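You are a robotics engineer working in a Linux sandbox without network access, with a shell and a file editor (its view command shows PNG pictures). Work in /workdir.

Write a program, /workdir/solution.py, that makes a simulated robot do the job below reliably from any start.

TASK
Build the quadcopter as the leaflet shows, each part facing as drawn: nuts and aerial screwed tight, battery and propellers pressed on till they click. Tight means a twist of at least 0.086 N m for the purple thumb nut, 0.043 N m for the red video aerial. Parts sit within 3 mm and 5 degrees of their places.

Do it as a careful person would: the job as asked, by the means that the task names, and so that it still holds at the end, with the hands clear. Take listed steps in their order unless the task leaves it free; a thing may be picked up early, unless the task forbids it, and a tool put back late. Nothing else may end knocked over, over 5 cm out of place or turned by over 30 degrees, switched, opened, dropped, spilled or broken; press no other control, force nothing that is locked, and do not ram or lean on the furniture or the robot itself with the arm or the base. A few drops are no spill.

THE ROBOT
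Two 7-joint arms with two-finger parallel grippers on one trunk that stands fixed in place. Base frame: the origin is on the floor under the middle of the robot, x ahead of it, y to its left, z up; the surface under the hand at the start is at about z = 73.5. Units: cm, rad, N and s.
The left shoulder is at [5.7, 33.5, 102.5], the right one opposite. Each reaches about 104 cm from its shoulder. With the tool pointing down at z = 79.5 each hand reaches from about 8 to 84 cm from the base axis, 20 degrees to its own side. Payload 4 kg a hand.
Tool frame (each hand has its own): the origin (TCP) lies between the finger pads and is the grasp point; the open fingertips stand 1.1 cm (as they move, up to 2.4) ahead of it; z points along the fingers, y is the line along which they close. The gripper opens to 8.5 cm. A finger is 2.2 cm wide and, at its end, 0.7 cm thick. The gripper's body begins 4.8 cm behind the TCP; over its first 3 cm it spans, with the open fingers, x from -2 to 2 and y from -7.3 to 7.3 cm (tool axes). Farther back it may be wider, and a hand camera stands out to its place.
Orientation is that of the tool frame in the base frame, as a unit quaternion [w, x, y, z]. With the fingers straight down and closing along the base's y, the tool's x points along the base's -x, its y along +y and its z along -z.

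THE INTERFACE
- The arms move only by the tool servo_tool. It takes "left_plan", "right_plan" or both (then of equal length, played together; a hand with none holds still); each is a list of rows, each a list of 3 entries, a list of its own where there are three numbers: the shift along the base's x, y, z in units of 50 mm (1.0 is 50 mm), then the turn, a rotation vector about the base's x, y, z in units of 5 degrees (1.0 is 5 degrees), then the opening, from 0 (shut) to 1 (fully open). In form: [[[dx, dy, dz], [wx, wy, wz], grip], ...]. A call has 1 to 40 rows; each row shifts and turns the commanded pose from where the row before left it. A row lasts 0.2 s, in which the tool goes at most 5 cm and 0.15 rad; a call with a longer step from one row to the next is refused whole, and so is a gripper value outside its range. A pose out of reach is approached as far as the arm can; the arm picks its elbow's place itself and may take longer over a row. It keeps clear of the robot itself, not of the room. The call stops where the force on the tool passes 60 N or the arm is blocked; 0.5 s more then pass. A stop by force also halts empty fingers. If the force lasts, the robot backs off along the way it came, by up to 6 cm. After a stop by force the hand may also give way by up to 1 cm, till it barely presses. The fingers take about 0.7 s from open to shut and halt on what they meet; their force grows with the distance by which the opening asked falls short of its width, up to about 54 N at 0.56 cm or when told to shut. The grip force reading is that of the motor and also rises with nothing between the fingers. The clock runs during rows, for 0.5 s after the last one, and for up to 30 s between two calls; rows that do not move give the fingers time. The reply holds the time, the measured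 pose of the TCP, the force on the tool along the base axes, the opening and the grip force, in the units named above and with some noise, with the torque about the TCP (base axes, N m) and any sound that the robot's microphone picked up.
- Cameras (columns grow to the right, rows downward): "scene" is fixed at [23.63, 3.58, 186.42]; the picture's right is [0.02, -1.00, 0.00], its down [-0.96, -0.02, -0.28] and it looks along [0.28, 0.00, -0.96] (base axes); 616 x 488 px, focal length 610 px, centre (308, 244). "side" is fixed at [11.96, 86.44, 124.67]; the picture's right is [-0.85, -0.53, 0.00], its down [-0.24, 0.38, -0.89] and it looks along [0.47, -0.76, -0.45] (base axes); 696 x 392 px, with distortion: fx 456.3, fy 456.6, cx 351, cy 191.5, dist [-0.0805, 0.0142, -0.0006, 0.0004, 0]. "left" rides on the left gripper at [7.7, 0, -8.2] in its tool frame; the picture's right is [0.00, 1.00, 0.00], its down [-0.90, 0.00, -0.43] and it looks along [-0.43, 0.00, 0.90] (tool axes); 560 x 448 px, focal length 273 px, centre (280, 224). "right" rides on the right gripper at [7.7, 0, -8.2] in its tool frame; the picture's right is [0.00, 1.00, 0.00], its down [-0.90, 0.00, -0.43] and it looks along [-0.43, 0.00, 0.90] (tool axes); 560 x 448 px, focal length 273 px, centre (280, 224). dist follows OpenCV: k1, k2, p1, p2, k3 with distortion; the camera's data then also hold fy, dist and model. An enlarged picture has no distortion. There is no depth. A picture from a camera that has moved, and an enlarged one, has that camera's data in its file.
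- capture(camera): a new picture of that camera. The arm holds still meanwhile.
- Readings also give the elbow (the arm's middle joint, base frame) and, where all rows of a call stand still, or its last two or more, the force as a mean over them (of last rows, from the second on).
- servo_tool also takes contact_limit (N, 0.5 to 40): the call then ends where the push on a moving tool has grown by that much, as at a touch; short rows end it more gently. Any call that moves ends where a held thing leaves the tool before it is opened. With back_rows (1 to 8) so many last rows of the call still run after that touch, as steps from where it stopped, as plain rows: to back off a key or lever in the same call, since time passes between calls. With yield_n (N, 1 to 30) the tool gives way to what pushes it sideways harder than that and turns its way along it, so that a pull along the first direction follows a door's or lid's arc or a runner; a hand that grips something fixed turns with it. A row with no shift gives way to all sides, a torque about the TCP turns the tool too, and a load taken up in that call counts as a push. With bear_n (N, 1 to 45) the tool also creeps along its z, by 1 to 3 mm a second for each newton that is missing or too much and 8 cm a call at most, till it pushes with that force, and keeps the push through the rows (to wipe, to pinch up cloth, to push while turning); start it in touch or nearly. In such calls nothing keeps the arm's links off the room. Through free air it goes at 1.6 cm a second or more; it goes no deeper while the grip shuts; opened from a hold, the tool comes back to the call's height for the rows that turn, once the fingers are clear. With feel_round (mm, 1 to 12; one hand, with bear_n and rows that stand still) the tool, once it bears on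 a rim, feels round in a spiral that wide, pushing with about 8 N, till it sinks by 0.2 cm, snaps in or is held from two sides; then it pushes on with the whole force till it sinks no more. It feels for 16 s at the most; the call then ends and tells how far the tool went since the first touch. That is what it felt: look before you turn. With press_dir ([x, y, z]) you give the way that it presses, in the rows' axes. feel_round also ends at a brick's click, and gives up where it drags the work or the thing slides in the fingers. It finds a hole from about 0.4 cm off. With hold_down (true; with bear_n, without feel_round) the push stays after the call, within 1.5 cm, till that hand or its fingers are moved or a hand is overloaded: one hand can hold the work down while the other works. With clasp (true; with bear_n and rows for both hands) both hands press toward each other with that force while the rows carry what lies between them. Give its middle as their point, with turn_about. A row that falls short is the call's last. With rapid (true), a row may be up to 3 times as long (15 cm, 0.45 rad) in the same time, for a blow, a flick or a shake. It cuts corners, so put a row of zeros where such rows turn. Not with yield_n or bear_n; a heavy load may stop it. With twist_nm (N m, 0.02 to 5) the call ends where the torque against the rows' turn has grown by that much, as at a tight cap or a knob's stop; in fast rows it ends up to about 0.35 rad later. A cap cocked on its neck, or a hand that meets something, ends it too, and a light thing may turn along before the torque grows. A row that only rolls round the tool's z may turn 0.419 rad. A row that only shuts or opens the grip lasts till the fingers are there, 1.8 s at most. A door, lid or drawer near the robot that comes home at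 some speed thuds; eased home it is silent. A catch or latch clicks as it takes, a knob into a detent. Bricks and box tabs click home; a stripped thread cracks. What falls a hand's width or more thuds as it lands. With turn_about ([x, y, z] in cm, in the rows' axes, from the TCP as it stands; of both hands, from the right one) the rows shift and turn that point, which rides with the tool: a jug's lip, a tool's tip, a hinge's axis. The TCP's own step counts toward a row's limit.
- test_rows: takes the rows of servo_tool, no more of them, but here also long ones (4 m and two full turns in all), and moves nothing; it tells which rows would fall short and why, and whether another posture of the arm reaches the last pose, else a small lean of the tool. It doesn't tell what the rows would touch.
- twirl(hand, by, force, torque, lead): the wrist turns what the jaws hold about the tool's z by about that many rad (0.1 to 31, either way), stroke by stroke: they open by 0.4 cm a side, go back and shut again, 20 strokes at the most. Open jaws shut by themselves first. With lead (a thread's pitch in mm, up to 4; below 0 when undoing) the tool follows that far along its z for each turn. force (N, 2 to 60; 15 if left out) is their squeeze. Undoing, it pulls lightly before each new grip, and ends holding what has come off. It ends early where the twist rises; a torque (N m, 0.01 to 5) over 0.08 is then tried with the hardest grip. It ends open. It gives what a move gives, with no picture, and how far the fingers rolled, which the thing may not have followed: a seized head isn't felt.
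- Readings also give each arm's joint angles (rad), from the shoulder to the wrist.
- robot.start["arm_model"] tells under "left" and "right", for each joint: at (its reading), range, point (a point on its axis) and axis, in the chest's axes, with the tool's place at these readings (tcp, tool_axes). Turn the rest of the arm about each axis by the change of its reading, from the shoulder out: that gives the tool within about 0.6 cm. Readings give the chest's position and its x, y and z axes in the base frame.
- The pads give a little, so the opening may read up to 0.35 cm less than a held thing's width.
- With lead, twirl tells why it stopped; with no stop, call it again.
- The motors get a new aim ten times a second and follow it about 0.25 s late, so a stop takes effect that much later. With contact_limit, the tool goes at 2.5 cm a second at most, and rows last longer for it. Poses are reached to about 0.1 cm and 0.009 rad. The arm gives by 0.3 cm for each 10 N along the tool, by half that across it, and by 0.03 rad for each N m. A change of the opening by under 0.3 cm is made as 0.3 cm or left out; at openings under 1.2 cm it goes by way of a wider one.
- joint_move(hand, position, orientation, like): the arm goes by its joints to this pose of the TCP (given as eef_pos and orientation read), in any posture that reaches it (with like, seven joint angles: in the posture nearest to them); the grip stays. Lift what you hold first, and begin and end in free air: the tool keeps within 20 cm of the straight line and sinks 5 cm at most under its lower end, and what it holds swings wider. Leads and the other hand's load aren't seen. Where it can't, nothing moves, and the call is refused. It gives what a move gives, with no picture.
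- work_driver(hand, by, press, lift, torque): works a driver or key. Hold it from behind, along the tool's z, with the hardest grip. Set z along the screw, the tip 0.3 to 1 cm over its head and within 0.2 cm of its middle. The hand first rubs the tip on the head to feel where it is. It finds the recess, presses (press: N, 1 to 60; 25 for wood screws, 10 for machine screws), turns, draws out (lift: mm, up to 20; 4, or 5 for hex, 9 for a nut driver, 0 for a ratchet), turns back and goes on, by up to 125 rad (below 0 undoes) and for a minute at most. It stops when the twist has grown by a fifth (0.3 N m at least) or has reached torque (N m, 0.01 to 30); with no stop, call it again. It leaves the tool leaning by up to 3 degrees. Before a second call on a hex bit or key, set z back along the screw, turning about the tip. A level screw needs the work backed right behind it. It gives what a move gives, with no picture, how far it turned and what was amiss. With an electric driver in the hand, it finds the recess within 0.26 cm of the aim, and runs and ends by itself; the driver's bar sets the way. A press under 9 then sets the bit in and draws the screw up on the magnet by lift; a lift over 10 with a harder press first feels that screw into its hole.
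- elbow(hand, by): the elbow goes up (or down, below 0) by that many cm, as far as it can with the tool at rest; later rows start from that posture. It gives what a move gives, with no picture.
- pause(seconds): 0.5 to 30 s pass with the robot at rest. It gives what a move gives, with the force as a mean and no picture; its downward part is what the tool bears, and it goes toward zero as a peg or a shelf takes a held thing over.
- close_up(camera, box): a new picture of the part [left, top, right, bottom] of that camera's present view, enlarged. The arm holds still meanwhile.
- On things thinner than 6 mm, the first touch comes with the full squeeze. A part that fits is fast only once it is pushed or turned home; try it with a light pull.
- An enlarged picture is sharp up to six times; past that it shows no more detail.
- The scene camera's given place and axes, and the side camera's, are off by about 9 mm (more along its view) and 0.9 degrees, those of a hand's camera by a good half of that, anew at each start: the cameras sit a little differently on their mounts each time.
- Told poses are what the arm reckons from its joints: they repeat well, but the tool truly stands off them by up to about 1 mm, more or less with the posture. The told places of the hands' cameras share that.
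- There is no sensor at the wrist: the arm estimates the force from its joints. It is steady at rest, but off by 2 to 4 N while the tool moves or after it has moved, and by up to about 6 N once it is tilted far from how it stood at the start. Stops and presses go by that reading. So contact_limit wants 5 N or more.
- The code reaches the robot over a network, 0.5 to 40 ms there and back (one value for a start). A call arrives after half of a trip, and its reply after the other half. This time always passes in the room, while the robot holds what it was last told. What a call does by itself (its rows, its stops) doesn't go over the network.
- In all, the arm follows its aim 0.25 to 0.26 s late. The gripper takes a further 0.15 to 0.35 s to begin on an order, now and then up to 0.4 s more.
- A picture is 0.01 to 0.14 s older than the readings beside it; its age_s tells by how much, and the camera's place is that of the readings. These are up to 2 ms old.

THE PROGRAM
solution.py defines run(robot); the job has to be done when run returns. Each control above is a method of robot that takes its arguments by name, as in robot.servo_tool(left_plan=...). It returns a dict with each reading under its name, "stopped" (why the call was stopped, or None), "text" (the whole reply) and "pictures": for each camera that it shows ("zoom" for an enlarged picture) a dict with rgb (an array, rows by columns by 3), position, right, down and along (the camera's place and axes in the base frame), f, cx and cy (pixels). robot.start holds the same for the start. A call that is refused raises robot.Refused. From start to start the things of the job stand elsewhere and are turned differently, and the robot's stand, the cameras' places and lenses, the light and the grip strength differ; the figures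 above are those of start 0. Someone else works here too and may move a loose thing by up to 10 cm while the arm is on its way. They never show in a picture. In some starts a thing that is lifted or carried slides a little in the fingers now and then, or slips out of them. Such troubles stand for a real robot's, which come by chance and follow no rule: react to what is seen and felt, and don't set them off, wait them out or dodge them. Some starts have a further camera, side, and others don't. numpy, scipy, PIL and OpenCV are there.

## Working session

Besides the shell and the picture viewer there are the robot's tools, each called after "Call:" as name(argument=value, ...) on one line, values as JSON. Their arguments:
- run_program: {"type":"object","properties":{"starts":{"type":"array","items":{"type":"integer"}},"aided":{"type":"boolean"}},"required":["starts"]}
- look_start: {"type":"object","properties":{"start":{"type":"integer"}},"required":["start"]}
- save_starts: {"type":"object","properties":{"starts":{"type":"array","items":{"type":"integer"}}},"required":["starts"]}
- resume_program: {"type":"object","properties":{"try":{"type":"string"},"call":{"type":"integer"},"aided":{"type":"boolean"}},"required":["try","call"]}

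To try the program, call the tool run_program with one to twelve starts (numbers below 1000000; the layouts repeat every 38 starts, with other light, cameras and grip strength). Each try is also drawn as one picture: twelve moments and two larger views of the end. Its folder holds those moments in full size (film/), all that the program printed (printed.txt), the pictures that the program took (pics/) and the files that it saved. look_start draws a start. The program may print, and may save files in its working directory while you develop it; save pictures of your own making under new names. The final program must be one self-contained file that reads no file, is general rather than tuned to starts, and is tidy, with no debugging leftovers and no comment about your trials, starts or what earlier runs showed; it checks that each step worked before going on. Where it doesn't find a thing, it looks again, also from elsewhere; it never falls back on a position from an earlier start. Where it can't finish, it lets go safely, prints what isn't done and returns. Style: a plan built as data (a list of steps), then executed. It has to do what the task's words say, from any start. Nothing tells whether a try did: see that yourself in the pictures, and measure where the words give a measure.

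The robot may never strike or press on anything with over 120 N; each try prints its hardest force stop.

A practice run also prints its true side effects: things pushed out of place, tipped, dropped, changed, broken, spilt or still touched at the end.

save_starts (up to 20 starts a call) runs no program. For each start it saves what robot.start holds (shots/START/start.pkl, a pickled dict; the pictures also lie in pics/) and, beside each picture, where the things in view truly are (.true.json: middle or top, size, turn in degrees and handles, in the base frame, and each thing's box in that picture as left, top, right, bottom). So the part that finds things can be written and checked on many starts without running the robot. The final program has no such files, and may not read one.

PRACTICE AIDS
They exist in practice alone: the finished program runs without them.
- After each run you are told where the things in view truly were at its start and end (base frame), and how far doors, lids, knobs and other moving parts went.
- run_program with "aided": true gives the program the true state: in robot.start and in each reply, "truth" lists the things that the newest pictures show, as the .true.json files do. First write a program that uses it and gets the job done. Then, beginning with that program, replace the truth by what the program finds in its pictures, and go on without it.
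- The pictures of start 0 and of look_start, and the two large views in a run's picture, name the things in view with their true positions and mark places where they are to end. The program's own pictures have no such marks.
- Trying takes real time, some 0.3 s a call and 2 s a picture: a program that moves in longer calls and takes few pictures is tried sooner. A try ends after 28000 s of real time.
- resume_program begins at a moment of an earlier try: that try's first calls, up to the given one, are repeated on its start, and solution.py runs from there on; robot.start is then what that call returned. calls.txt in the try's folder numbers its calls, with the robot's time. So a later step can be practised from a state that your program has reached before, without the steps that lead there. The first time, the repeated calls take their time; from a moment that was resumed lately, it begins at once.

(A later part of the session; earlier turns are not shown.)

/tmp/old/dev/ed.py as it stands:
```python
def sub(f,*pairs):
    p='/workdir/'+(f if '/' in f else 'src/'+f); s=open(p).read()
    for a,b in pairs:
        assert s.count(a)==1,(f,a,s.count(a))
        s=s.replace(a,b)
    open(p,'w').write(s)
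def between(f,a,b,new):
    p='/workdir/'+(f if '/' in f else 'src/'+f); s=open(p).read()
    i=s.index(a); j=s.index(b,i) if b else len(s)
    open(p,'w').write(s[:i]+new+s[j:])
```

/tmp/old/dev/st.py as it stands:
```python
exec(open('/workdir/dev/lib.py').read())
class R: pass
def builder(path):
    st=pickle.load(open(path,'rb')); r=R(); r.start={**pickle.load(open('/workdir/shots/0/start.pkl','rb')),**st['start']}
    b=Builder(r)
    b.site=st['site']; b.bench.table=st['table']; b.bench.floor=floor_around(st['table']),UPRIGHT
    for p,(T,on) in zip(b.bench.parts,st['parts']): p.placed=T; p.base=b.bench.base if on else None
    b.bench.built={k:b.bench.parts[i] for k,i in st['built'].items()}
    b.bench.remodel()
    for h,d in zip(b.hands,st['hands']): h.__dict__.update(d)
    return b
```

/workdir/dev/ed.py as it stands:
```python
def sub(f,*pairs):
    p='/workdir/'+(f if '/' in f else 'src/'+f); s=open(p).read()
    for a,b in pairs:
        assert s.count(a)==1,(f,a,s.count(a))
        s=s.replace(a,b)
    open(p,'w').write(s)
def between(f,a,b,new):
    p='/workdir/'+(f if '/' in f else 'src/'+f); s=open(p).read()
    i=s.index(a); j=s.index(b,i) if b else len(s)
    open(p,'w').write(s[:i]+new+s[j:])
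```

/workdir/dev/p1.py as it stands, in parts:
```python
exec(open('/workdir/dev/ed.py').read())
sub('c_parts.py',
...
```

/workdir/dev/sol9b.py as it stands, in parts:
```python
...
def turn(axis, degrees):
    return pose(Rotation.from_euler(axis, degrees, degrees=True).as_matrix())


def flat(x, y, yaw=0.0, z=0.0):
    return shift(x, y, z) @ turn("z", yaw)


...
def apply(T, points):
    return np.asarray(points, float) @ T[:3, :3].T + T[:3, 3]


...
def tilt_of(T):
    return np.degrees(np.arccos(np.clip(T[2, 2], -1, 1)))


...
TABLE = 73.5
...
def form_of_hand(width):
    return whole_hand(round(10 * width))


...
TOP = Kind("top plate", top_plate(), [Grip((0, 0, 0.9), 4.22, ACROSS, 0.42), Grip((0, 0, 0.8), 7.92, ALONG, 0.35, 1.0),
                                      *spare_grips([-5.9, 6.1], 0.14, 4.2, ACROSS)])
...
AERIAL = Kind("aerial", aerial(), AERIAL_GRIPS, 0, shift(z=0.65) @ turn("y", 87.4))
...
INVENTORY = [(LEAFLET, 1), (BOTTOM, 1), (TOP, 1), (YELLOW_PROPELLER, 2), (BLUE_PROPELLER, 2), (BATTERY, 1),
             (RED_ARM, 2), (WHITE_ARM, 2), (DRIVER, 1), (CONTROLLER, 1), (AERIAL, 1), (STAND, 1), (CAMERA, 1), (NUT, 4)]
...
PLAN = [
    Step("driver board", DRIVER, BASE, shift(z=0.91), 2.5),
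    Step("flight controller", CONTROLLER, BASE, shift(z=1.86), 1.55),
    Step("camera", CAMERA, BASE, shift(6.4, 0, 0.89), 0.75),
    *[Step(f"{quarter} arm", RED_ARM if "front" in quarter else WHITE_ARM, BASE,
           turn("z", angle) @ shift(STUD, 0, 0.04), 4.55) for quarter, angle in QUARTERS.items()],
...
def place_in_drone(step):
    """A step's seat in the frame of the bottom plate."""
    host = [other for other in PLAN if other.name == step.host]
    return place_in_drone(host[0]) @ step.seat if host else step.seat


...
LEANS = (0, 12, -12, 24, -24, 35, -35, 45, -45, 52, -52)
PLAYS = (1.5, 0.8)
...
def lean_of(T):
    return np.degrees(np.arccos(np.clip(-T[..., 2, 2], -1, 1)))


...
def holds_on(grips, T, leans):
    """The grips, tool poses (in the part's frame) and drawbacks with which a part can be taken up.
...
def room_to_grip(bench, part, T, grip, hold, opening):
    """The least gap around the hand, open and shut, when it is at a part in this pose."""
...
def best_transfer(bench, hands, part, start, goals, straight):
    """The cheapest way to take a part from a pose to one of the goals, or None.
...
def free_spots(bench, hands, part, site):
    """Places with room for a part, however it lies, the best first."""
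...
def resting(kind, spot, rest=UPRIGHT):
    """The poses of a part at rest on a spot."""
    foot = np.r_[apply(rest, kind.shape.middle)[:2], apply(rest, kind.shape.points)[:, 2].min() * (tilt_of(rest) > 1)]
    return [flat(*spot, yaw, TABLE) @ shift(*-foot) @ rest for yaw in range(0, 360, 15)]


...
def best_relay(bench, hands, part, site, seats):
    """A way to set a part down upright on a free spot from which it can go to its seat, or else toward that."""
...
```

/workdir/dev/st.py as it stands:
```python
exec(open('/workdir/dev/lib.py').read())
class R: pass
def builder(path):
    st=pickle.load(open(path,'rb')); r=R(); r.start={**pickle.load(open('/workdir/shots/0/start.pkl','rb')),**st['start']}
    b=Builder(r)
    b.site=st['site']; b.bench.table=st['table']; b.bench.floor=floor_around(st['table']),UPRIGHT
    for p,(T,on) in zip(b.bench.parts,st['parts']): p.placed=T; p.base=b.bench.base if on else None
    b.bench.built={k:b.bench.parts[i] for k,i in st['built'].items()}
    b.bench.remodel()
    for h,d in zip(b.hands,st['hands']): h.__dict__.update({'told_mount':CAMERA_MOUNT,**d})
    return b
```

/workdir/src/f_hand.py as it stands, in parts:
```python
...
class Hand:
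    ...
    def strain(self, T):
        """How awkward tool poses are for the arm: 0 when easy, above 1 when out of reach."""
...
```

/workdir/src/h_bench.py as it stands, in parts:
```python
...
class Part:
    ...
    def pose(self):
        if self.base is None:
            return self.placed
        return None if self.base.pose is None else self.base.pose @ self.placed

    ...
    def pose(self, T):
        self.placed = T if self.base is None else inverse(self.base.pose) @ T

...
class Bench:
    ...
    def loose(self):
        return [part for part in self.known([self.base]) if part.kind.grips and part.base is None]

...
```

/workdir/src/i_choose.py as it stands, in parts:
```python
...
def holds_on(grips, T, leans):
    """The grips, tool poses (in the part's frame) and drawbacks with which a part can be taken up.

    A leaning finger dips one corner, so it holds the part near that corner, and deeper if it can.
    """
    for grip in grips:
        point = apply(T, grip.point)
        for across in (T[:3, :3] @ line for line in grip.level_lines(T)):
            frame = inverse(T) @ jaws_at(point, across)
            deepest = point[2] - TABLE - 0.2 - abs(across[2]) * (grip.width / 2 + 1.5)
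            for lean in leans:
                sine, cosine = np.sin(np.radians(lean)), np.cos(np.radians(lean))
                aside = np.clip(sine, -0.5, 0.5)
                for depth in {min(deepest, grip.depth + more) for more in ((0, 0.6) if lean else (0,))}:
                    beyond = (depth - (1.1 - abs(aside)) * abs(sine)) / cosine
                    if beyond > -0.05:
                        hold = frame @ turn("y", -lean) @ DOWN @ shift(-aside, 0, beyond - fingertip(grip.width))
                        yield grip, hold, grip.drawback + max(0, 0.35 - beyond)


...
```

```bash
cd /workdir; cat src/g_kinds.py; cat src/h_bench.py
```

```text
# ----------------------------------------------------------------------------
# The kinds of thing on the table, and the plan.
# ----------------------------------------------------------------------------

UPRIGHT = np.eye(4)
ACROSS, ALONG, ENDWISE = ([axis, -axis] for axis in np.eye(3)[[1, 0, 2]])
ROUND = [heading(angle) for angle in range(0, 360, 15)]


@dataclass
class Grip:
    """A place for the jaws: its middle, its width, the lines to close along and how far below it the tips go."""
    point: tuple
    width: float
    lines: list
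    depth: float
    drawback: float = 0.0

    def turned(self, angle):
        T = turn("z", angle)
        return replace(self, point=apply(T, self.point), lines=list(apply(T, self.lines).round(9)))

    def level_lines(self, T):
        """The lines that lie most nearly level when the part has this pose."""
        slopes = abs(np.array(self.lines) @ T[2, :3])
        return [line for line, slope in zip(self.lines, slopes) if slope < min(0.6, slopes.min() + 0.12)]


class Kind:
    """A kind of thing.

    The period is the turn about z after which it looks the same, 0 if it is round.
    The rest is the way it lies on the table, unless it has fallen.
    """

    def __init__(self, name, solids, grips=(), period=360, rest=UPRIGHT):
        self.name, self.shape, self.grips, self.period, self.rest = name, Shape(solids), grips, period, rest
        low, high = self.shape.points.min(0), self.shape.points.max(0)
        self.bounds = Shape([prism(oblong(low[0], high[0], low[1], high[1]), low[2], high[2], "unsure")])
        self.spins = range(0, 360, period or 15)

    @cached_property
    def pattern(self):
        return Pattern(self.shape, self.rest, self.period or 1 if tilt_of(self.rest) < 5 else 360)

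    @cached_property
    def silhouettes(self):
        return Silhouettes(self.shape)

    @cached_property
    def cloud(self):
        return self.shape.surface(0.35 if self.shape.radius < 20 else 1.2)


def spare_grips(xs, z, width, lines):
    """Grips for a part that has fallen, which are used only if the usual ones are blocked."""
    return [Grip((x, 0, z), width, lines, 0.5, 1.5 + 0.1 * abs(x)) for x in xs]


ARM_GRIPS = [Grip((2.0, 0, 1.7), 1.61, ACROSS, 0.65), Grip((4.6, 0, 1.6), 1.42, ACROSS, 0.65, 0.3),
             Grip((MOTOR, 0, 3.2), 2.8, ROUND, 0.6, 0.6), *spare_grips([0], 3.5, 1.61, ALONG + ACROSS),
             *spare_grips([-0.4], 2.3, 3.0, ENDWISE), *spare_grips([4.9], 1.65, 1.32, ENDWISE),
             *spare_grips([MOTOR], 1.9, 3.2, ROUND[::2]), *spare_grips([MOTOR], 2.47, 4.95, ENDWISE)]
PROPELLER_GRIPS = [Grip((0, 0, 1.3), 1.42, ROUND, 0.5),
                   *[Grip((x, 0, 0.35), width, ACROSS, 0.8, x).turned(angle)
                     for x, width in ((3.1, 1.48), (5.0, 1.4)) for angle in (0, 120, 240)]]
BOARD_GRIPS = [Grip((0, 0, 0.8), 3.9, ACROSS, 0.5), *spare_grips([0], 0.45, 3.9, ACROSS),
               *[grip.turned(angle) for grip in spare_grips([1.5], 0.45, 3.9, ACROSS) for angle in (0, 90, 180, 270)]]
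BATTERY_GRIPS = [Grip((0, 0, 2.1), 3.51, ACROSS, 0.75), Grip((0, 0, 2.1), 7.22, ALONG, 0.8, 0.6),
                 *spare_grips([0, -3, 3], 1.5, 3.51, ACROSS), *spare_grips([0, -3, 3], 1.5, 2.97, ENDWISE),
                 *spare_grips([0, -3, 3], 0.6, 3.51, ACROSS)]
CAMERA_GRIPS = [Grip((0, 0, 1.7), 2.4, ACROSS, 0.65), *spare_grips([0], 1.2, 2.4, ACROSS),
                *spare_grips([0.6], 1.6, 3.2, ALONG), *spare_grips([0], 1.22, 2.45, ENDWISE)]
AERIAL_GRIPS = [Grip((0, 0, 6.05), 1.79, ROUND, 0.8), Grip((0, 0, 3.6), 7.21, ENDWISE, 0.6, 0.8),
                *spare_grips([0], 0.9, 1.31, ROUND), *spare_grips([0], 3.6, 0.85, ROUND)]
NUT_GRIPS = [Grip((0, 0, 1.45), 1.54, ROUND, 0.37), *[Grip((0, 0, z), 1.54, ROUND, 0.4, 1.5) for z in (0.9, 0.35)],
             Grip((0, 0, 0.9), 1.79, ENDWISE, 0.4, 1.5)]

LEAFLET = Kind("leaflet", leaflet())
BOTTOM = Kind("bottom plate", bottom_plate(),
              [Grip((0, 0, 0.65), 6.6, ACROSS, 0.4), *spare_grips([-5.9, 6.1], 0.65, 4.2, ACROSS)])
TOP = Kind("top plate", top_plate(), [Grip((0, 0, 0.9), 4.22, ACROSS, 0.42), Grip((0, 0, 0.8), 7.92, ALONG, 0.35, 1.0),
                                      *spare_grips([-5.9, 6.1], 0.14, 4.2, ACROSS)])
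YELLOW_PROPELLER = Kind("yellow propeller", propeller("yellow", 1), PROPELLER_GRIPS, 120)
BLUE_PROPELLER = Kind("blue propeller", propeller("blue", -1), PROPELLER_GRIPS, 120)
BATTERY = Kind("battery", battery(), BATTERY_GRIPS)
RED_ARM = Kind("red arm", motor_arm("red"), ARM_GRIPS)
WHITE_ARM = Kind("white arm", motor_arm("white"), ARM_GRIPS)
DRIVER = Kind("driver board", driver_board(), BOARD_GRIPS)
CONTROLLER = Kind("flight controller", controller(), [*BOARD_GRIPS, Grip((0, 0, 0.8), 3.9, ALONG, 0.5, 0.3)])
AERIAL = Kind("aerial", aerial(), AERIAL_GRIPS, 0, shift(z=0.65) @ turn("y", 87.4))
STAND = Kind("stand", stand(), period=90)
CAMERA = Kind("camera", drone_camera(), CAMERA_GRIPS)
NUT = Kind("thumb nut", thumb_nut(), NUT_GRIPS, 0)

# What to look for and how many, the things that are hardest to mistake first.
INVENTORY = [(LEAFLET, 1), (BOTTOM, 1), (TOP, 1), (YELLOW_PROPELLER, 2), (BLUE_PROPELLER, 2), (BATTERY, 1),
             (RED_ARM, 2), (WHITE_ARM, 2), (DRIVER, 1), (CONTROLLER, 1), (AERIAL, 1), (STAND, 1), (CAMERA, 1), (NUT, 4)]
EARLY = (DRIVER, CONTROLLER, CAMERA)
PROPELLERS = (YELLOW_PROPELLER, BLUE_PROPELLER)


@dataclass
class Step:
    """A part goes onto its seat, a pose on the host.

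    It is free from lead cm above the seat, and slides down to stop cm above it. From there it
    is screwed or pressed home. Once snug, a screw is tightened by a turn under a push (N).
    """
    name: str
    kind: Kind
    host: str
    seat: np.ndarray
    lead: float
    stop: float = 0.0
    fastening: str = "none"
    tightening: float = 0.0
    push: float = 0.0


BASE = "bottom plate"
QUARTERS = {"front left": 45, "front right": -45, "rear left": 135, "rear right": -135}
PLAN = [
    Step("driver board", DRIVER, BASE, shift(z=0.91), 2.5),
    Step("flight controller", CONTROLLER, BASE, shift(z=1.86), 1.55),
    Step("camera", CAMERA, BASE, shift(6.4, 0, 0.89), 0.75),
    *[Step(f"{quarter} arm", RED_ARM if "front" in quarter else WHITE_ARM, BASE,
           turn("z", angle) @ shift(STUD, 0, 0.04), 4.55) for quarter, angle in QUARTERS.items()],
    Step("top plate", TOP, BASE, shift(z=ROOF + 0.04), 1.55),
    *[Step(f"{quarter} nut", NUT, BASE, turn("z", angle) @ shift(STUD, 0, ROOF + 0.33), 1.25, 0.41, "screw", 56, 15)
      for quarter, angle in QUARTERS.items()],
    Step("aerial", AERIAL, "top plate", shift(-6.4, 0, 0.52), 0.7, 0.2, "screw", 16, 7),
    Step("battery", BATTERY, "top plate", shift(z=0.38), 0.9, 0.13, "press"),
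    *[Step(f"{quarter} propeller", BLUE_PROPELLER if quarter in ("front left", "rear right") else YELLOW_PROPELLER,
           f"{quarter} arm", shift(MOTOR, 0, BELL + 0.07), 0.8, 0.14, "press") for quarter in QUARTERS],
]


def place_in_drone(step):
    """A step's seat in the frame of the bottom plate."""
    host = [other for other in PLAN if other.name == step.host]
    return place_in_drone(host[0]) @ step.seat if host else step.seat


# ----------------------------------------------------------------------------
# The bench: where everything is, and where there is room.
# ----------------------------------------------------------------------------

ON_TABLE = (1.5, 1.5, 0.01, 0.03, 0.03, 20)


class Part:
    """A thing with its pose, None while that is not known; a mounted part rides on the base."""

    def __init__(self, kind):
        self.kind, self.shape = kind, kind.shape
        self.base, self.placed = None, None
        self.pinches, self.snug = [], False

    @property
    def pose(self):
        if self.base is None:
            return self.placed
        return None if self.base.pose is None else self.base.pose @ self.placed

    @pose.setter
    def pose(self, T):
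        self.placed = T if self.base is None else inverse(self.base.pose) @ T

    def ride_on(self, base):
        T, self.base = self.pose, base
        self.pose = T

    @property
    def middle(self):
        return apply(self.pose, self.shape.middle)

    @property
    def cloud(self):
        return apply(self.pose, self.kind.cloud)


class Bench:
    def __init__(self):
        self.parts = [Part(kind) for kind, count in INVENTORY for _ in range(count)]
        self.leaflet, self.base = self.parts[:2]
        self.built = {BASE: self.base}
        self.drone = self.whole = BOTTOM
        self.table, self.floor = None, None

    def known(self, but=()):
        return [part for part in self.parts if part.pose is not None and part not in but]

    def loose(self):
        return [part for part in self.known([self.base]) if part.kind.grips and part.base is None]

    def perched(self):
        """The part that is on the drone but not yet mounted, if any."""
        return next((part for part in self.parts if part.base and part not in self.built.values()), None)

    def near(self, place, distance, but=()):
        return [part for part in self.known(but) if np.linalg.norm(part.middle - place) < distance + part.shape.radius]

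    def scene(self, place, distance, but=()):
        return [(part.shape, part.pose) for part in self.near(place, distance, but)]

    def remodel(self):
        """Put together how the drone looks as far as it is built, and how with all that is on it."""
        def joined(parts):
            return Kind("drone", [*BOTTOM.shape.solids,
                                  *(solid.moved(part.placed) for part in parts if part.base for solid in part.shape.solids)])
        self.drone = joined(self.built.values())
        self.whole = joined(self.parts) if self.perched() else self.drone

    def looks_of(self, part):
        return self.whole if part is self.base else part.kind

    def pieces_of(self, part):
        return [other for other in self.parts if part in (other, other.base)]

    def missing(self):
        return [part for part in self.parts if part.base is None and part.pose is None]

    def room(self, form, T, but=(), within=3.0):
        """The least gap between a shape and the things around it; the leaflet is given a wide berth."""
        gap = within
        for part in self.near(apply(T, form.middle), form.radius + within, but):
            berth = 1.0 if part.kind is LEAFLET else 0.0
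            gap = min(gap, form.gap(apply(inverse(T) @ part.pose, part.kind.cloud), gap + berth) - berth)
        return gap

    def neighbours(self, form, T, within, but=()):
        """The loose parts that come near a shape, the nearest first."""
        gaps = {part: form.gap(apply(inverse(T), part.cloud), within) for part in self.loose() if part not in but}
        return sorted((part for part in gaps if gaps[part] < within), key=gaps.get)

    def confirm(self, views):
        """Measure the things anew where they were thought to be, and forget those that aren't there.

        The drone is also sought afresh, since much of it still seems to fit when it has turned a little.
        """
        chart = Chart(views, self.table)
        for part in [self.base, *self.loose()]:
            if part.pose is not None:
                kind = self.looks_of(part)
                proposals = chart.matches(kind.pattern, np.zeros(chart.size, bool), 3) if part is self.base else []
                trials = [self.trial(views, kind, guess, 1.0) for _, guess in [(1.0, part.pose), *proposals]]
                merit, T = max(trials, key=lambda trial: trial[0])
                part.pose = T if merit > (0.2 if part is self.base else 0.35) else None

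    def find_leaflet(self, views, overview):
        """The leaflet is too large for any one of the views, so the chart and an overview have a say in where it stands."""
        chart, outcomes = Chart(views, self.table), [(0.0, None)]
        for score, guess in chart.matches(LEAFLET.pattern, np.zeros(chart.size, bool), 6):
            merit, T = self.trial(views, LEAFLET, guess, score)
            outcomes.append((merit * score ** 2 * likeness(overview, LEAFLET.shape, T), T))
        self.leaflet.pose = max(outcomes, key=lambda outcome: outcome[0])[1]

    def identify(self, views, wanted):
        """Find the wanted parts in the views, among the things that are not yet accounted for."""
        for part in wanted:
            part.pose = None
        screen = None if self.leaflet.pose is None else apply(self.leaflet.pose, LEAFLET.shape.points)
        chart = Chart(views, self.table, screen)
        taken = chart.covered(np.concatenate([np.zeros((1, 3))] + [part.cloud for part in self.known([self.leaflet])]), 0.35)
        for kind in dict.fromkeys(map(self.looks_of, wanted)):
            missing = [part for part in wanted if self.looks_of(part) is kind]
            proposals = chart.matches(kind.pattern, taken, len(missing) + 5)
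            trials = [self.trial(views, kind, guess, score) for score, guess in proposals]
            for score, T in sorted(trials, key=lambda trial: -trial[0]):
                if missing and score > 0.25 and taken[chart.cells(apply(T, kind.cloud))].mean() < 0.55:
                    missing.pop().pose = T
                    taken |= chart.covered(apply(T, kind.cloud), 0.35)

    def trial(self, views, kind, guess, score):
        """Fit a proposal to the views that show it best; its merit and its pose."""
        def merit(view):
            shown = view.inside(view.project(apply(guess, kind.shape.points))).mean()
            return shown - 0.5 * abs(unit(view.eye - guess[:3, 3])[2] - 0.87)
        outcomes = []
        for view in sorted(views, key=merit)[-3:]:
            if merit(view) > max(map(merit, views)) - 0.3:
                found = fit([view], kind.shape, guess, [self.floor], ON_TABLE, 1.0)
                outcomes.append((np.sqrt(score) * found.score * likeness(view, kind.shape, found.pose), found.pose))
        return max(outcomes, key=lambda outcome: outcome[0])
```

```bash
cd /workdir; cat > dev/q70.py <<'EOF'
exec(open('/workdir/dev/st.py').read())
import time
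for f in ['056_start70/state_358.pkl','056_start70/state_389.pkl','056_start32/state_347.pkl']:
    b=builder('/workdir/runs/'+f); bench=b.bench
    a=[p for p in bench.parts if p.kind is AERIAL][0]; top=[p for p in bench.parts if p.kind is TOP][0]
    print(f, a.pose.round(2), tilt_of(a.pose))
    t=best_transfer(bench,b.hands,a,a.pose,[a.pose],False)
    print('take', t and (t.hand.name,t.grip.point,t.grip.width,t.cost, lean_of(a.pose@t.hold)))
    step=[s for s in PLAN if s.kind is AERIAL][0]
    seats=[flat(*b.site, TABLE) @ place_in_drone(step) @ turn("z", spin) for spin in AERIAL.spins]
    t0=time.time(); r=best_relay(bench,b.hands,a,b.site,seats); print('relay', r and (r.hand.name,r.grip.point,r.cost,r.goal.round(2)), time.time()-t0)
    print(len(free_spots(bench,b.hands,a,b.site)))
    for spot in free_spots(bench,b.hands,a,b.site)[:3]:
        g=resting(a.kind,spot,pose(a.pose[:3,:3]))
        print(spot,[ (w.cost.round(2) if (w:=best_transfer(bench,b.hands,a,a.pose,[T],False)) else None) for T in g[::3]])
EOF
python3 dev/q70.py
```

```text
056_start70/state_358.pkl [[-5.800e-01  8.100e-01 -1.100e-01  5.569e+01]
 [-1.000e-01  6.000e-02  9.900e-01  4.283e+01]
 [ 8.100e-01  5.900e-01  5.000e-02  7.439e+01]
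 [ 0.000e+00  0.000e+00  0.000e+00  1.000e+00]] 87.10109148535166
take ('left', (0, 0, 3.6), 7.21, np.float64(1.1576124803497077), np.float64(2.8989085146459854))
relay None 17.700880765914917
31
[62.  6.] [None, None, None, None, None, None, None, None]
[56.  2.] [None, None, None, None, None, None, None, None]
[58. 38.] [None, None, None, None, None, None, None, None]
056_start70/state_389.pkl [[-5.800e-01  8.100e-01 -1.100e-01  5.569e+01]
 [-1.100e-01  6.000e-02  9.900e-01  4.285e+01]
 [ 8.100e-01  5.900e-01  5.000e-02  7.439e+01]
 [ 0.000e+00  0.000e+00  0.000e+00  1.000e+00]] 87.1010176714974
take ('left', (0, 0, 3.6), 7.21, np.float64(1.1647551894115422), np.float64(2.898982328503041))
relay None 16.26475214958191
30
[62.  6.] [None, None, None, None, None, None, None, None]
[56.  2.] [None, None, None, None, None, None, None, None]
[58. 38.] [None, None, None, None, None, None, None, None]
056_start32/state_347.pkl [[ 4.500e-01 -8.800e-01 -1.100e-01  5.580e+01]
 [ 9.000e-02 -8.000e-02  9.900e-01  4.251e+01]
 [-8.900e-01 -4.600e-01  5.000e-02  7.445e+01]
 [ 0.000e+00  0.000e+00  0.000e+00  1.000e+00]] 87.3227301706997
take ('left', (0, 0, 3.6), 7.21, np.float64(1.1224696596397126), np.float64(2.6772698293050974))
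relay ('left', (0, 0, 0.9), np.float64(2.026419255102319), array([[ 4.500e-01, -8.800e-01, -1.100e-01,  5.641e+01],
       [ 9.000e-02, -8.000e-02,  9.900e-01, -3.580e+00],
       [-8.900e-01, -4.600e-01,  5.000e-02,  7.414e+01],
       [ 0.000e+00,  0.000e+00,  0.000e+00,  1.000e+00]])) 3.7652745246887207
30
[58. 10.] [np.float64(2.02), np.float64(2.06), np.float64(2.1), np.float64(2.14), np.float64(2.18), np.float64(2.14), np.float64(2.1), np.float64(2.06)]
[54.  6.] [np.float64(2.02), np.float64(2.06), np.float64(2.1), np.float64(2.14), np.float64(2.18), np.float64(2.14), np.float64(2.1), np.float64(2.06)]
[60.  4.] [np.float64(2.05), np.float64(2.09), np.float64(2.1), np.float64(2.14), np.float64(2.18), np.float64(2.14), np.float64(2.1), np.float64(2.06)]
```

```bash
cd /workdir; ls runs/056_start70/pics | sed -n 60,90p; cat dev/show.py
```

```text
064_zoom.png
066_zoom.json
066_zoom.png
067_zoom.json
067_zoom.png
070_zoom.json
070_zoom.png
071_zoom.json
071_zoom.png
073_zoom.json
073_zoom.png
074_zoom.json
074_zoom.png
078_zoom.json
078_zoom.png
079_zoom.json
079_zoom.png
081_zoom.json
081_zoom.png
082_zoom.json
082_zoom.png
085_zoom.json
085_zoom.png
086_zoom.json
086_zoom.png
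088_zoom.json
088_zoom.png
089_zoom.json
089_zoom.png
092_zoom.json
092_zoom.png
"""show.py RUN n1 n2 ... : overlay of the fits on pictures n (append 'r' for raw)"""
import os
exec(open('/workdir/dev/lib.py').read())
KN={k.name:k for k,_ in INVENTORY}
def rundir(r): return sorted(glob.glob(f'/workdir/runs/{r}*'))[0] if not os.path.isdir(f'/workdir/runs/{r}') else f'/workdir/runs/{r}'
import os
def getview(d,n):
    m=pickle.load(open(f'{d}/v/{n}.pkl','rb')); T=m['told']
    v=View(dict(rgb=cv2.imread(f'{d}/v/{n}.png')[...,::-1].copy(),position=T[:3,3],right=T[:3,0],down=T[:3,1],along=T[:3,2],f=m['f'],cx=m['centre'][0]+.5,cy=m['centre'][1]+.5))
    v.camera=m['camera']; v.tool=m['tool']; v.width=m['width']; v.n=n; return v
def getfits(d):
    out=[]
    if os.path.exists(f'{d}/fits.pkl'):
      with open(f'{d}/fits.pkl','rb') as f:
        while True:
            try: out.append(pickle.load(f))
            except EOFError: break
    return out
def sh(x): return KN[x].shape if isinstance(x,str) else Shape([Solid(r,p) for r,p in x])
if __name__=='__main__':
    d=rundir(sys.argv[1]); F=getfits(d); ims=[]
    for a in sys.argv[2:]:
        n=int(a.rstrip('r')); v=getview(d,n); im=cv2.resize((255*(v.rgb/255.)**0.8).astype(np.uint8),None,fx=1,fy=1)
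        if not a.endswith('r'):
            last={f['name']:f for f in F if f['n']==n}
            for f in last.values(): im=draw(v,sh(f['shape']),f['pose'],[(sh(s),T) for s,T in f['others']],im=im)
        ims.append(im)
    montage(ims,'/workdir/dev/m.png',min(3,len(ims)) if len(ims)!=4 else 2,None,sys.argv[2:])
```

```bash
cd /workdir; python3 dev/show.py 056_start70 78r 79r 81r 82r 2>&1 | tail -2; ls runs/056_start70/v | head -80 | tr '\n' ' '
```

```text
                  ~~~~^^^^^^^^^^^^^^^^^^^^^^^
FileNotFoundError: [Errno 2] No such file or directory: '/workdir/runs/056_start70/v/79.pkl'
10.pkl 10.png 100.pkl 100.png 104.pkl 104.png 11.pkl 11.png 112.pkl 112.png 115.pkl 115.png 119.pkl 119.png 126.pkl 126.png 128.pkl 128.png 132.pkl 132.png 139.pkl 139.png 14.pkl 14.png 141.pkl 141.png 145.pkl 145.png 148.pkl 148.png 15.pkl 15.png 150.pkl 150.png 155.pkl 155.png 157.pkl 157.png 161.pkl 161.png 164.pkl 164.png 166.pkl 166.png 168.pkl 168.png 17.pkl 17.png 170.pkl 170.png 176.pkl 176.png 179.pkl 179.png 18.pkl 18.png 183.pkl 183.png 190.pkl 190.png 193.pkl 193.png 197.pkl 197.png 20.pkl 20.png 200.pkl 200.png 202.pkl 202.png 204.pkl 204.png 209.pkl 209.png 212.pkl 212.png 216.pkl 216.png 22.pkl 22.png 
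```

```bash
cd /workdir; ls runs/056_start70/v | grep png | sed 's/.png//' | sort -n | head -50 | tr '\n' ' '; python3 dev/show.py 056_start70 76r 76 80r 80 2>&1 | tail -2
```

```text
7 8 10 11 14 15 17 18 20 22 24 26 28 30 32 33 35 36 39 41 43 45 47 49 51 52 54 55 57 58 60 61 64 65 67 68 70 71 73 74 76 78 80 82 84 86 90 97 100 104 
```

View /workdir/dev/m.png

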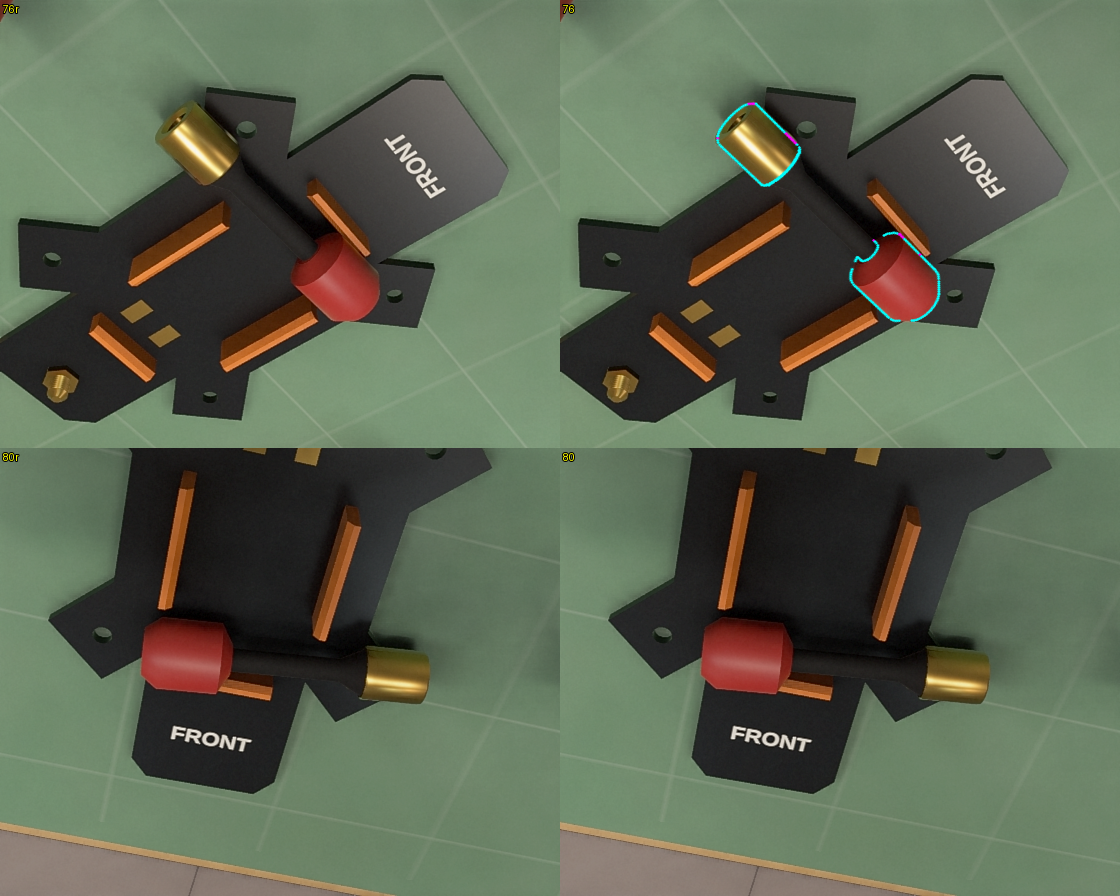

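```bash
cd /workdir; cat > dev/q70b.py <<'EOF'
exec(open('/workdir/dev/st.py').read())
for k,_ in INVENTORY: print(k.name, k.shape.points[:,2].min().round(3), apply(k.rest,k.shape.points)[:,2].min().round(3))
b=builder('/workdir/runs/056_start70/state_358.pkl'); bench=b.bench
for p in bench.loose(): print(p.kind.name, (apply(p.pose,p.shape.points)[:,2].min()-TABLE).round(2))
a=[p for p in bench.parts if p.kind is AERIAL][0]
t=best_transfer(bench,b.hands,a,a.pose,[a.pose],False)
g=resting(a.kind,(56,2),pose(a.pose[:3,:3]))[0]
for T in (a.pose,g):
    print('lowest finger point over table', (apply(T@t.hold, form_of_hand(t.opening).points)[:,2].min()-TABLE).round(2))
EOF
python3 dev/q70b.py; grep -n "holds_on" src/*.py dev/*.py | head
```

```text
leaflet -0.0 -0.0
bottom plate 0.5 0.5
top plate 0.0 0.0
yellow propeller 0.0 0.0
blue propeller 0.0 0.0
battery 0.0 0.0
red arm 0.0 0.0
white arm 0.0 0.0
driver board 0.0 0.0
flight controller 0.0 0.0
aerial 0.0 -0.004
stand 0.0 0.0
camera 0.0 0.0
thumb nut -0.004 -0.004
top plate 0.0
yellow propeller -0.0
yellow propeller 0.0
blue propeller 0.0
blue propeller 0.0
battery -0.0
aerial 0.24
thumb nut -0.0
thumb nut -0.01
thumb nut -0.0
thumb nut -0.0
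lowest finger point over table 0.69
lowest finger point over table 0.44
src/i_choose.py:36:def holds_on(grips, T, leans):
src/i_choose.py:109:    holds = list(holds_on(grips, start, (0,)) if straight else chain(holds_on(grips, start, LEANS), part.pinches))
dev/sol9b.py:1427:def holds_on(grips, T, leans):
dev/sol9b.py:1500:    holds = list(holds_on(grips, start, (0,)) if straight else chain(holds_on(grips, start, LEANS), part.pinches))
dev/t6.py:13:    for grip,hold,dr in holds_on(kind.grips,p.pose,LEANS):
```

```bash
cd /workdir; cat > dev/q70b.py <<'EOF'
exec(open('/workdir/dev/st.py').read())
b=builder('/workdir/runs/056_start70/state_358.pkl'); bench=b.bench
a=[p for p in bench.parts if p.kind is AERIAL][0]
t=best_transfer(bench,b.hands,a,a.pose,[a.pose],False)
print(t.opening)
g=resting(a.kind,(56,2),pose(a.pose[:3,:3]))[0]
for T in (a.pose,g):
    print([room_to_grip(bench,a,T,t.grip,t.hold,o) for o in (t.opening,t.grip.width+0.7)], [h.strain(T@t.hold) for h in b.hands])
for grip,hold,dr in holds_on(a.kind.grips,a.pose,LEANS):
    r=[room_to_grip(bench,a,a.pose,grip,hold,min(8.5,grip.width+p)) for p in PLAYS]
    if max(r)>0.05: print(grip.point,grip.width,round(lean_of(a.pose@hold),1),np.round(r,2),round(room_to_grip(bench,a,g,grip,hold,grip.width+0.7),2), np.round([h.strain(a.pose@hold) for h in b.hands],2), np.round([h.strain(g@hold) for h in b.hands],2))
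print(best_transfer(bench,b.hands,a,a.pose,[g],False))
EOF
python3 dev/q70b.py; grep -n "def form_of_hand" -B3 -A22 src/f_hand.py
```

```text
8.5
[np.float64(0.314860232516442), np.float64(0.314860232516442)] [np.float64(0.0), np.float64(3.2927493891281836)]
[-1.0, -1.0] [np.float64(0.0), np.float64(0.0)]
(0, 0, 3.6) 7.21 2.9 [0.31 0.31] -1.0 [1.67 3.29] [0.31 0.86]
(0, 0, 3.6) 7.21 12.3 [0.31 0.31] -1.0 [1.62 2.86] [0.   0.46]
(0, 0, 3.6) 7.21 12.3 [0.31 0.31] -1.0 [1.63 2.86] [0.   0.46]
(0, 0, 3.6) 7.21 12.3 [0.41 0.41] -1.0 [1.68 3.75] [0.56 1.  ]
(0, 0, 3.6) 7.21 12.3 [0.4 0.4] -1.0 [1.68 3.75] [0.56 1.  ]
(0, 0, 3.6) 7.21 24.2 [0.31 0.31] -1.0 [3.25 2.48] [0.   0.54]
(0, 0, 3.6) 7.21 24.2 [0.31 0.31] -1.0 [3.25 2.48] [0.   0.54]
(0, 0, 3.6) 7.21 24.2 [0.37 0.37] -1.0 [1.68 4.23] [0.78 1.  ]
(0, 0, 3.6) 7.21 24.2 [0.35 0.35] -1.0 [1.68 4.23] [0.78 1.  ]
(0, 0, 3.6) 7.21 35.1 [0.37 0.37] -1.0 [3.34 2.2 ] [0.66 1.42]
(0, 0, 3.6) 7.21 35.1 [0.35 0.35] -1.0 [3.34 2.2 ] [0.66 1.42]
(0, 0, 3.6) 7.21 35.1 [0.37 0.37] -1.0 [1.66 4.66] [1.56 1.58]
(0, 0, 3.6) 7.21 35.1 [0.35 0.35] -1.0 [1.66 4.66] [1.56 1.58]
(0, 0, 3.6) 7.21 45.1 [0.32 0.32] -1.0 [1.82 5.04] [2.01 2.08]
(0, 0, 3.6) 7.21 45.1 [0.32 0.32] -1.0 [1.81 5.04] [2.01 2.08]
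(0, 0, 3.6) 7.21 52.1 [0.34 0.34] -1.0 [2.7  5.29] [2.32 2.42]
(0, 0, 3.6) 7.21 52.1 [0.34 0.34] -1.0 [2.7  5.29] [2.31 2.42]
(0, 0, 3.6) 7.21 2.9 [0.31 0.31] -1.0 [0.   3.29] [0. 0.]
(0, 0, 3.6) 7.21 12.3 [0.41 0.41] -1.0 [0.   3.75] [0.23 0.37]
(0, 0, 3.6) 7.21 12.3 [0.4 0.4] -1.0 [0.   3.75] [0.23 0.37]
(0, 0, 3.6) 7.21 12.3 [0.31 0.31] -1.0 [0.52 2.86] [0. 0.]
(0, 0, 3.6) 7.21 12.3 [0.31 0.31] -1.0 [0.52 2.86] [0. 0.]
(0, 0, 3.6) 7.21 24.2 [0.37 0.37] -1.0 [0.02 4.23] [0.78 1.  ]
(0, 0, 3.6) 7.21 24.2 [0.35 0.35] -1.0 [0.02 4.23] [0.78 1.  ]
(0, 0, 3.6) 7.21 24.2 [0.31 0.31] -1.0 [3.25 2.48] [0.   0.54]
(0, 0, 3.6) 7.21 24.2 [0.31 0.31] -1.0 [3.25 2.48] [0.   0.54]
(0, 0, 3.6) 7.21 35.1 [0.37 0.37] -1.0 [0.61 4.66] [1.56 1.58]
(0, 0, 3.6) 7.21 35.1 [0.35 0.35] -1.0 [0.61 4.66] [1.56 1.58]
(0, 0, 3.6) 7.21 35.1 [0.37 0.37] -1.0 [3.34 2.2 ] [0.66 1.42]
(0, 0, 3.6) 7.21 35.1 [0.35 0.35] -1.0 [3.34 2.2 ] [0.66 1.42]
(0, 0, 3.6) 7.21 45.1 [0.36 0.36] -1.0 [3.31 2.01] [1.24 2.02]
(0, 0, 3.6) 7.21 45.1 [0.34 0.34] -1.0 [3.31 2.01] [1.24 2.02]
(0, 0, 3.6) 7.21 52.1 [0.35 0.35] -1.0 [3.27 1.92] [1.45 2.16]
(0, 0, 3.6) 7.21 52.1 [0.33 0.33] -1.0 [3.27 1.93] [1.45 2.16]
(0, 0, 0.9) 1.31 13.4 [0.09 0.09] -1.0 [0.   2.38] [0.53 0.  ]
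(0, 0, 0.9) 1.31 13.4 [0.08 0.08] -1.0 [0.   2.38] [0.53 0.  ]
(0, 0, 0.9) 1.31 24.7 [0.07 0.07] -1.0 [0.2  1.85] [0.63 0.  ]
(0, 0, 0.9) 1.31 24.7 [0.06 0.06] -1.0 [0.2  1.85] [0.63 0.  ]
(0, 0, 0.9) 1.31 35.5 [0.05 0.07] -1.0 [0.   4.71] [0.62 0.59]
(0, 0, 0.9) 1.31 35.5 [0.05 0.06] -1.0 [0.   4.71] [0.62 0.59]
(0, 0, 0.9) 1.31 35.5 [0.1 0.1] -1.0 [0.63 1.43] [1.02 0.19]
(0, 0, 0.9) 1.31 35.5 [0.1 0.1] -1.0 [0.63 1.43] [1.02 0.19]
(0, 0, 0.9) 1.31 45.3 [0.1 0.1] -1.0 [0.87 1.13] [1.54 0.62]
(0, 0, 0.9) 1.31 45.3 [0.09 0.09] -1.0 [0.87 1.13] [1.54 0.62]
(0, 0, 0.9) 1.31 52.3 [0.1 0.1] -1.0 [0.98 0.98] [1.84 0.85]
(0, 0, 0.9) 1.31 52.3 [0.09 0.09] -1.0 [0.98 0.98] [1.84 0.85]
(0, 0, 0.9) 1.31 14.9 [0.27 0.28] -1.0 [0.   3.02] [0.65 0.  ]
(0, 0, 0.9) 1.31 25.5 [0.28 0.29] -1.0 [0.   2.49] [1.12 0.  ]
(0, 0, 0.9) 1.31 36.0 [0.07 0.12] -1.0 [0.   5.14] [0.   1.31]
(0, 0, 0.9) 1.31 36.0 [0.3 0.3] -1.0 [0.   2.04] [1.61 0.  ]
(0, 0, 0.9) 1.31 45.7 [0.29 0.29] -1.0 [0.04 1.68] [1.97 0.  ]
(0, 0, 0.9) 1.31 13.4 [0.09 0.09] -1.0 [0.   2.38] [0. 0.]
(0, 0, 0.9) 1.31 13.4 [0.08 0.08] -1.0 [0.   2.38] [0. 0.]
(0, 0, 0.9) 1.31 24.7 [0.07 0.07] -1.0 [0.   1.85] [0.52 0.  ]
(0, 0, 0.9) 1.31 24.7 [0.06 0.06] -1.0 [0.   1.85] [0.52 0.  ]
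(0, 0, 0.9) 1.31 35.5 [0.1 0.1] -1.0 [0.   1.43] [1.02 0.19]
(0, 0, 0.9) 1.31 35.5 [0.1 0.1] -1.0 [0.   1.43] [1.02 0.19]
(0, 0, 0.9) 1.31 35.5 [0.05 0.07] -1.0 [0.65 4.71] [0.62 0.59]
(0, 0, 0.9) 1.31 35.5 [0.05 0.06] -1.0 [0.65 4.71] [0.62 0.59]
(0, 0, 0.9) 1.31 45.3 [0.06 0.06] -1.0 [0.8  5.18] [1.03 0.98]
(0, 0, 0.9) 1.31 45.3 [0.06 0.06] -1.0 [0.8  5.18] [1.03 0.98]
(0, 0, 0.9) 1.31 52.3 [0.05 0.06] -1.0 [0.87 5.48] [1.2  1.39]
(0, 0, 0.9) 1.31 52.3 [0.05 0.06] -1.0 [0.87 5.48] [1.2  1.39]
(0, 0, 0.9) 1.31 14.9 [0.27 0.28] -1.0 [0.   3.02] [0.65 0.  ]
(0, 0, 0.9) 1.31 25.5 [0.28 0.29] -1.0 [0.   2.49] [1.12 0.  ]
(0, 0, 0.9) 1.31 36.0 [0.3 0.3] -1.0 [0.   2.04] [1.61 0.  ]
(0, 0, 0.9) 1.31 36.0 [0.07 0.12] -1.0 [0.   5.14] [0.   1.31]
(0, 0, 0.9) 1.31 45.7 [0.05 0.11] -1.0 [0.06 5.53] [0.42 1.6 ]
None
14-    return Shape(gripper(tenths / 10) + wrist())
15-
16-
17:def form_of_hand(width):
18-    return whole_hand(round(10 * width))
19-
20-
21-@lru_cache(None)
22-def fingers(tenths):
23-    """The gripper as it hides things from its own camera."""
24-    return Shape(gripper(tenths / 10, 0.06))
25-
26-
27-class Trouble(Exception):
28-    """A step did not go as planned."""
29-
30-
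31-def tool_at(place, yaw, lean=0.0):
32-    """A tool pointing down; a lean tips it away from its camera's side, which goes down."""
33-    return shift(*place) @ turn("z", yaw) @ turn("y", -lean) @ DOWN
34-
35-
36-def lean_and_yaw(T):
37-    """Split a tool's orientation into a lean (rotation vector) and a yaw."""
38-    axis = np.cross(-UP, T[:3, 2])
39-    lean = unit(axis) * np.arctan2(np.linalg.norm(axis), -T[2, 2])
```

```bash
cd /workdir; cp solution.py dev/sol10a_dev.py; python3 - <<'EOF'
exec(open('/workdir/dev/ed.py').read())
sub('i_choose.py',
('''def holds_on(grips, T, leans):
    """The grips, tool poses (in the part's frame) and drawbacks with which a part can be taken up.

    A leaning finger dips one corner, so it holds the part near that corner, and deeper if it can.
    """
    for grip in grips:''','''def holds_on(part, grips, T, leans):
    """The grips, tool poses (in the part's frame) and drawbacks with which a part can be taken up.

    A leaning finger dips one corner, so it holds the part near that corner, and deeper if it can.
    The tips stay above the part's underside, so that it can be set down on the table.
    """
    underside = max(TABLE, apply(T, part.shape.points)[:, 2].min() - part.shape.points[:, 2].min())
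    for grip in grips:'''),
('deepest = point[2] - TABLE - 0.2','deepest = point[2] - underside - 0.2'),
('''    holds = list(holds_on(grips, start, (0,)) if straight else chain(holds_on(grips, start, LEANS), part.pinches))
''','''    holds = [*holds_on(part, grips, start, (0,) if straight else LEANS), *([] if straight else part.pinches)]
'''))
EOF
grep -n "chain" src/*.py; cat dev/lib.py | head -20; python3 dev/q70.py
```

```text
src/a_geom.py:4:from itertools import chain, islice, product
import os
import sys,glob,pickle,json,time
sys.path.insert(0,'/workdir/dev')
for f in sorted(glob.glob(os.environ.get('SRC','/workdir/src')+'/[a-z]_*.py')): exec(compile(open(f).read(),f,'exec'))
from montage import montage
def draw(view,shape,T,others=(),col=(255,0,255),im=None,zoom=1,span=0.1):
    if im is None: im=cv2.resize((255*(view.rgb/255.)**0.8).astype(np.uint8),None,fx=zoom,fy=zoom,interpolation=cv2.INTER_CUBIC)
    o=Outline(view,shape,T,others,count=3000)
    if len(o):
        g,t=Matches(view,o,T,span).misfit(T,0.4*span)
        for u,tt in zip((view.project(apply(T,o.points))+0.5)*zoom-0.5,t):
            cv2.circle(im,(int(u[0]*16),int(u[1]*16)),12,(0,255,255) if tt>0.2 else col,-1,cv2.LINE_AA,4)
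    return im
def wire(view,solids,T,im=None,col=(255,0,255),zoom=1):
    if im is None: im=cv2.resize((255*(view.rgb/255.)**0.7).astype(np.uint8),None,fx=zoom,fy=zoom,interpolation=cv2.INTER_CUBIC)
    sh=Shape(solids); u=(view.project(apply(T,sh.points))+.5)*zoom-.5
    for e in sh.edges: cv2.line(im,tuple(np.int32(u[e[0]]*16)),tuple(np.int32(u[e[1]]*16)),col,1,cv2.LINE_AA,4)
    return im
def truth(s):
    out={}
056_start70/state_358.pkl [[-5.800e-01  8.100e-01 -1.100e-01  5.569e+01]
 [-1.000e-01  6.000e-02  9.900e-01  4.283e+01]
 [ 8.100e-01  5.900e-01  5.000e-02  7.439e+01]
 [ 0.000e+00  0.000e+00  0.000e+00  1.000e+00]] 87.10109148535166
take ('left', (0, 0, 3.6), 7.21, np.float64(1.1333401270741377), np.float64(2.8989085146459854))
relay ('left', (0, 0, 3.6), np.float64(1.159520065854052), array([[-5.600e-01,  7.300e-01,  4.000e-01,  5.454e+01],
       [ 2.000e-01, -3.500e-01,  9.100e-01, -1.290e+00],
       [ 8.100e-01,  5.900e-01,  5.000e-02,  7.415e+01],
       [ 0.000e+00,  0.000e+00,  0.000e+00,  1.000e+00]])) 2.57688307762146
31
[62.  6.] [np.float64(1.14), np.float64(1.19), np.float64(1.22), np.float64(2.04), np.float64(1.57), np.float64(1.25), np.float64(1.21), np.float64(1.17)]
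[56.  2.] [np.float64(1.13), np.float64(1.17), np.float64(1.21), np.float64(2.25), np.float64(1.43), np.float64(1.25), np.float64(1.21), np.float64(1.17)]
[58. 38.] [np.float64(1.13), np.float64(1.17), np.float64(2.21), np.float64(1.26), np.float64(2.29), np.float64(1.29), np.float64(2.21), np.float64(1.17)]
056_start70/state_389.pkl [[-5.800e-01  8.100e-01 -1.100e-01  5.569e+01]
 [-1.100e-01  6.000e-02  9.900e-01  4.285e+01]
 [ 8.100e-01  5.900e-01  5.000e-02  7.439e+01]
 [ 0.000e+00  0.000e+00  0.000e+00  1.000e+00]] 87.1010176714974
take ('left', (0, 0, 3.6), 7.21, np.float64(1.1337136310264662), np.float64(2.898982328503041))
relay ('left', (0, 0, 3.6), np.float64(1.159893569806381), array([[-4.500e-01,  6.700e-01, -5.900e-01,  5.814e+01],
       [-3.800e-01,  4.600e-01,  8.000e-01, -9.000e-01],
       [ 8.100e-01,  5.900e-01,  5.000e-02,  7.415e+01],
       [ 0.000e+00,  0.000e+00,  0.000e+00,  1.000e+00]])) 2.521845579147339
30
[62.  6.] [np.float64(1.14), np.float64(1.19), np.float64(1.22), np.float64(2.04), np.float64(1.56), np.float64(1.25), np.float64(1.21), np.float64(1.17)]
[56.  2.] [np.float64(1.13), np.float64(1.17), np.float64(1.21), np.float64(2.25), np.float64(1.43), np.float64(1.25), np.float64(1.21), np.float64(1.17)]
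[58. 38.] [np.float64(1.13), np.float64(1.17), np.float64(2.21), np.float64(1.26), np.float64(2.29), np.float64(1.29), np.float64(2.21), np.float64(1.17)]
056_start32/state_347.pkl [[ 4.500e-01 -8.800e-01 -1.100e-01  5.580e+01]
 [ 9.000e-02 -8.000e-02  9.900e-01  4.251e+01]
 [-8.900e-01 -4.600e-01  5.000e-02  7.445e+01]
 [ 0.000e+00  0.000e+00  0.000e+00  1.000e+00]] 87.3227301706997
take ('left', (0, 0, 3.6), 7.21, np.float64(1.1172624420218085), np.float64(2.6772698293050974))
relay ('left', (0, 0, 3.6), np.float64(1.1172624420218085), array([[ 4.500e-01, -8.800e-01, -1.100e-01,  5.641e+01],
       [ 9.000e-02, -8.000e-02,  9.900e-01, -3.580e+00],
       [-8.900e-01, -4.600e-01,  5.000e-02,  7.414e+01],
       [ 0.000e+00,  0.000e+00,  0.000e+00,  1.000e+00]])) 2.905303716659546
30
[58. 10.] [np.float64(1.12), np.float64(1.16), np.float64(1.2), np.float64(1.94), np.float64(1.61), np.float64(1.24), np.float64(1.2), np.float64(1.16)]
[54.  6.] [np.float64(1.12), np.float64(1.16), np.float64(1.2), np.float64(2.03), np.float64(1.47), np.float64(1.24), np.float64(1.2), np.float64(1.16)]
[60.  4.] [np.float64(1.12), np.float64(1.16), np.float64(1.2), np.float64(2.03), np.float64(1.48), np.float64(1.24), np.float64(1.2), np.float64(1.16)]
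```

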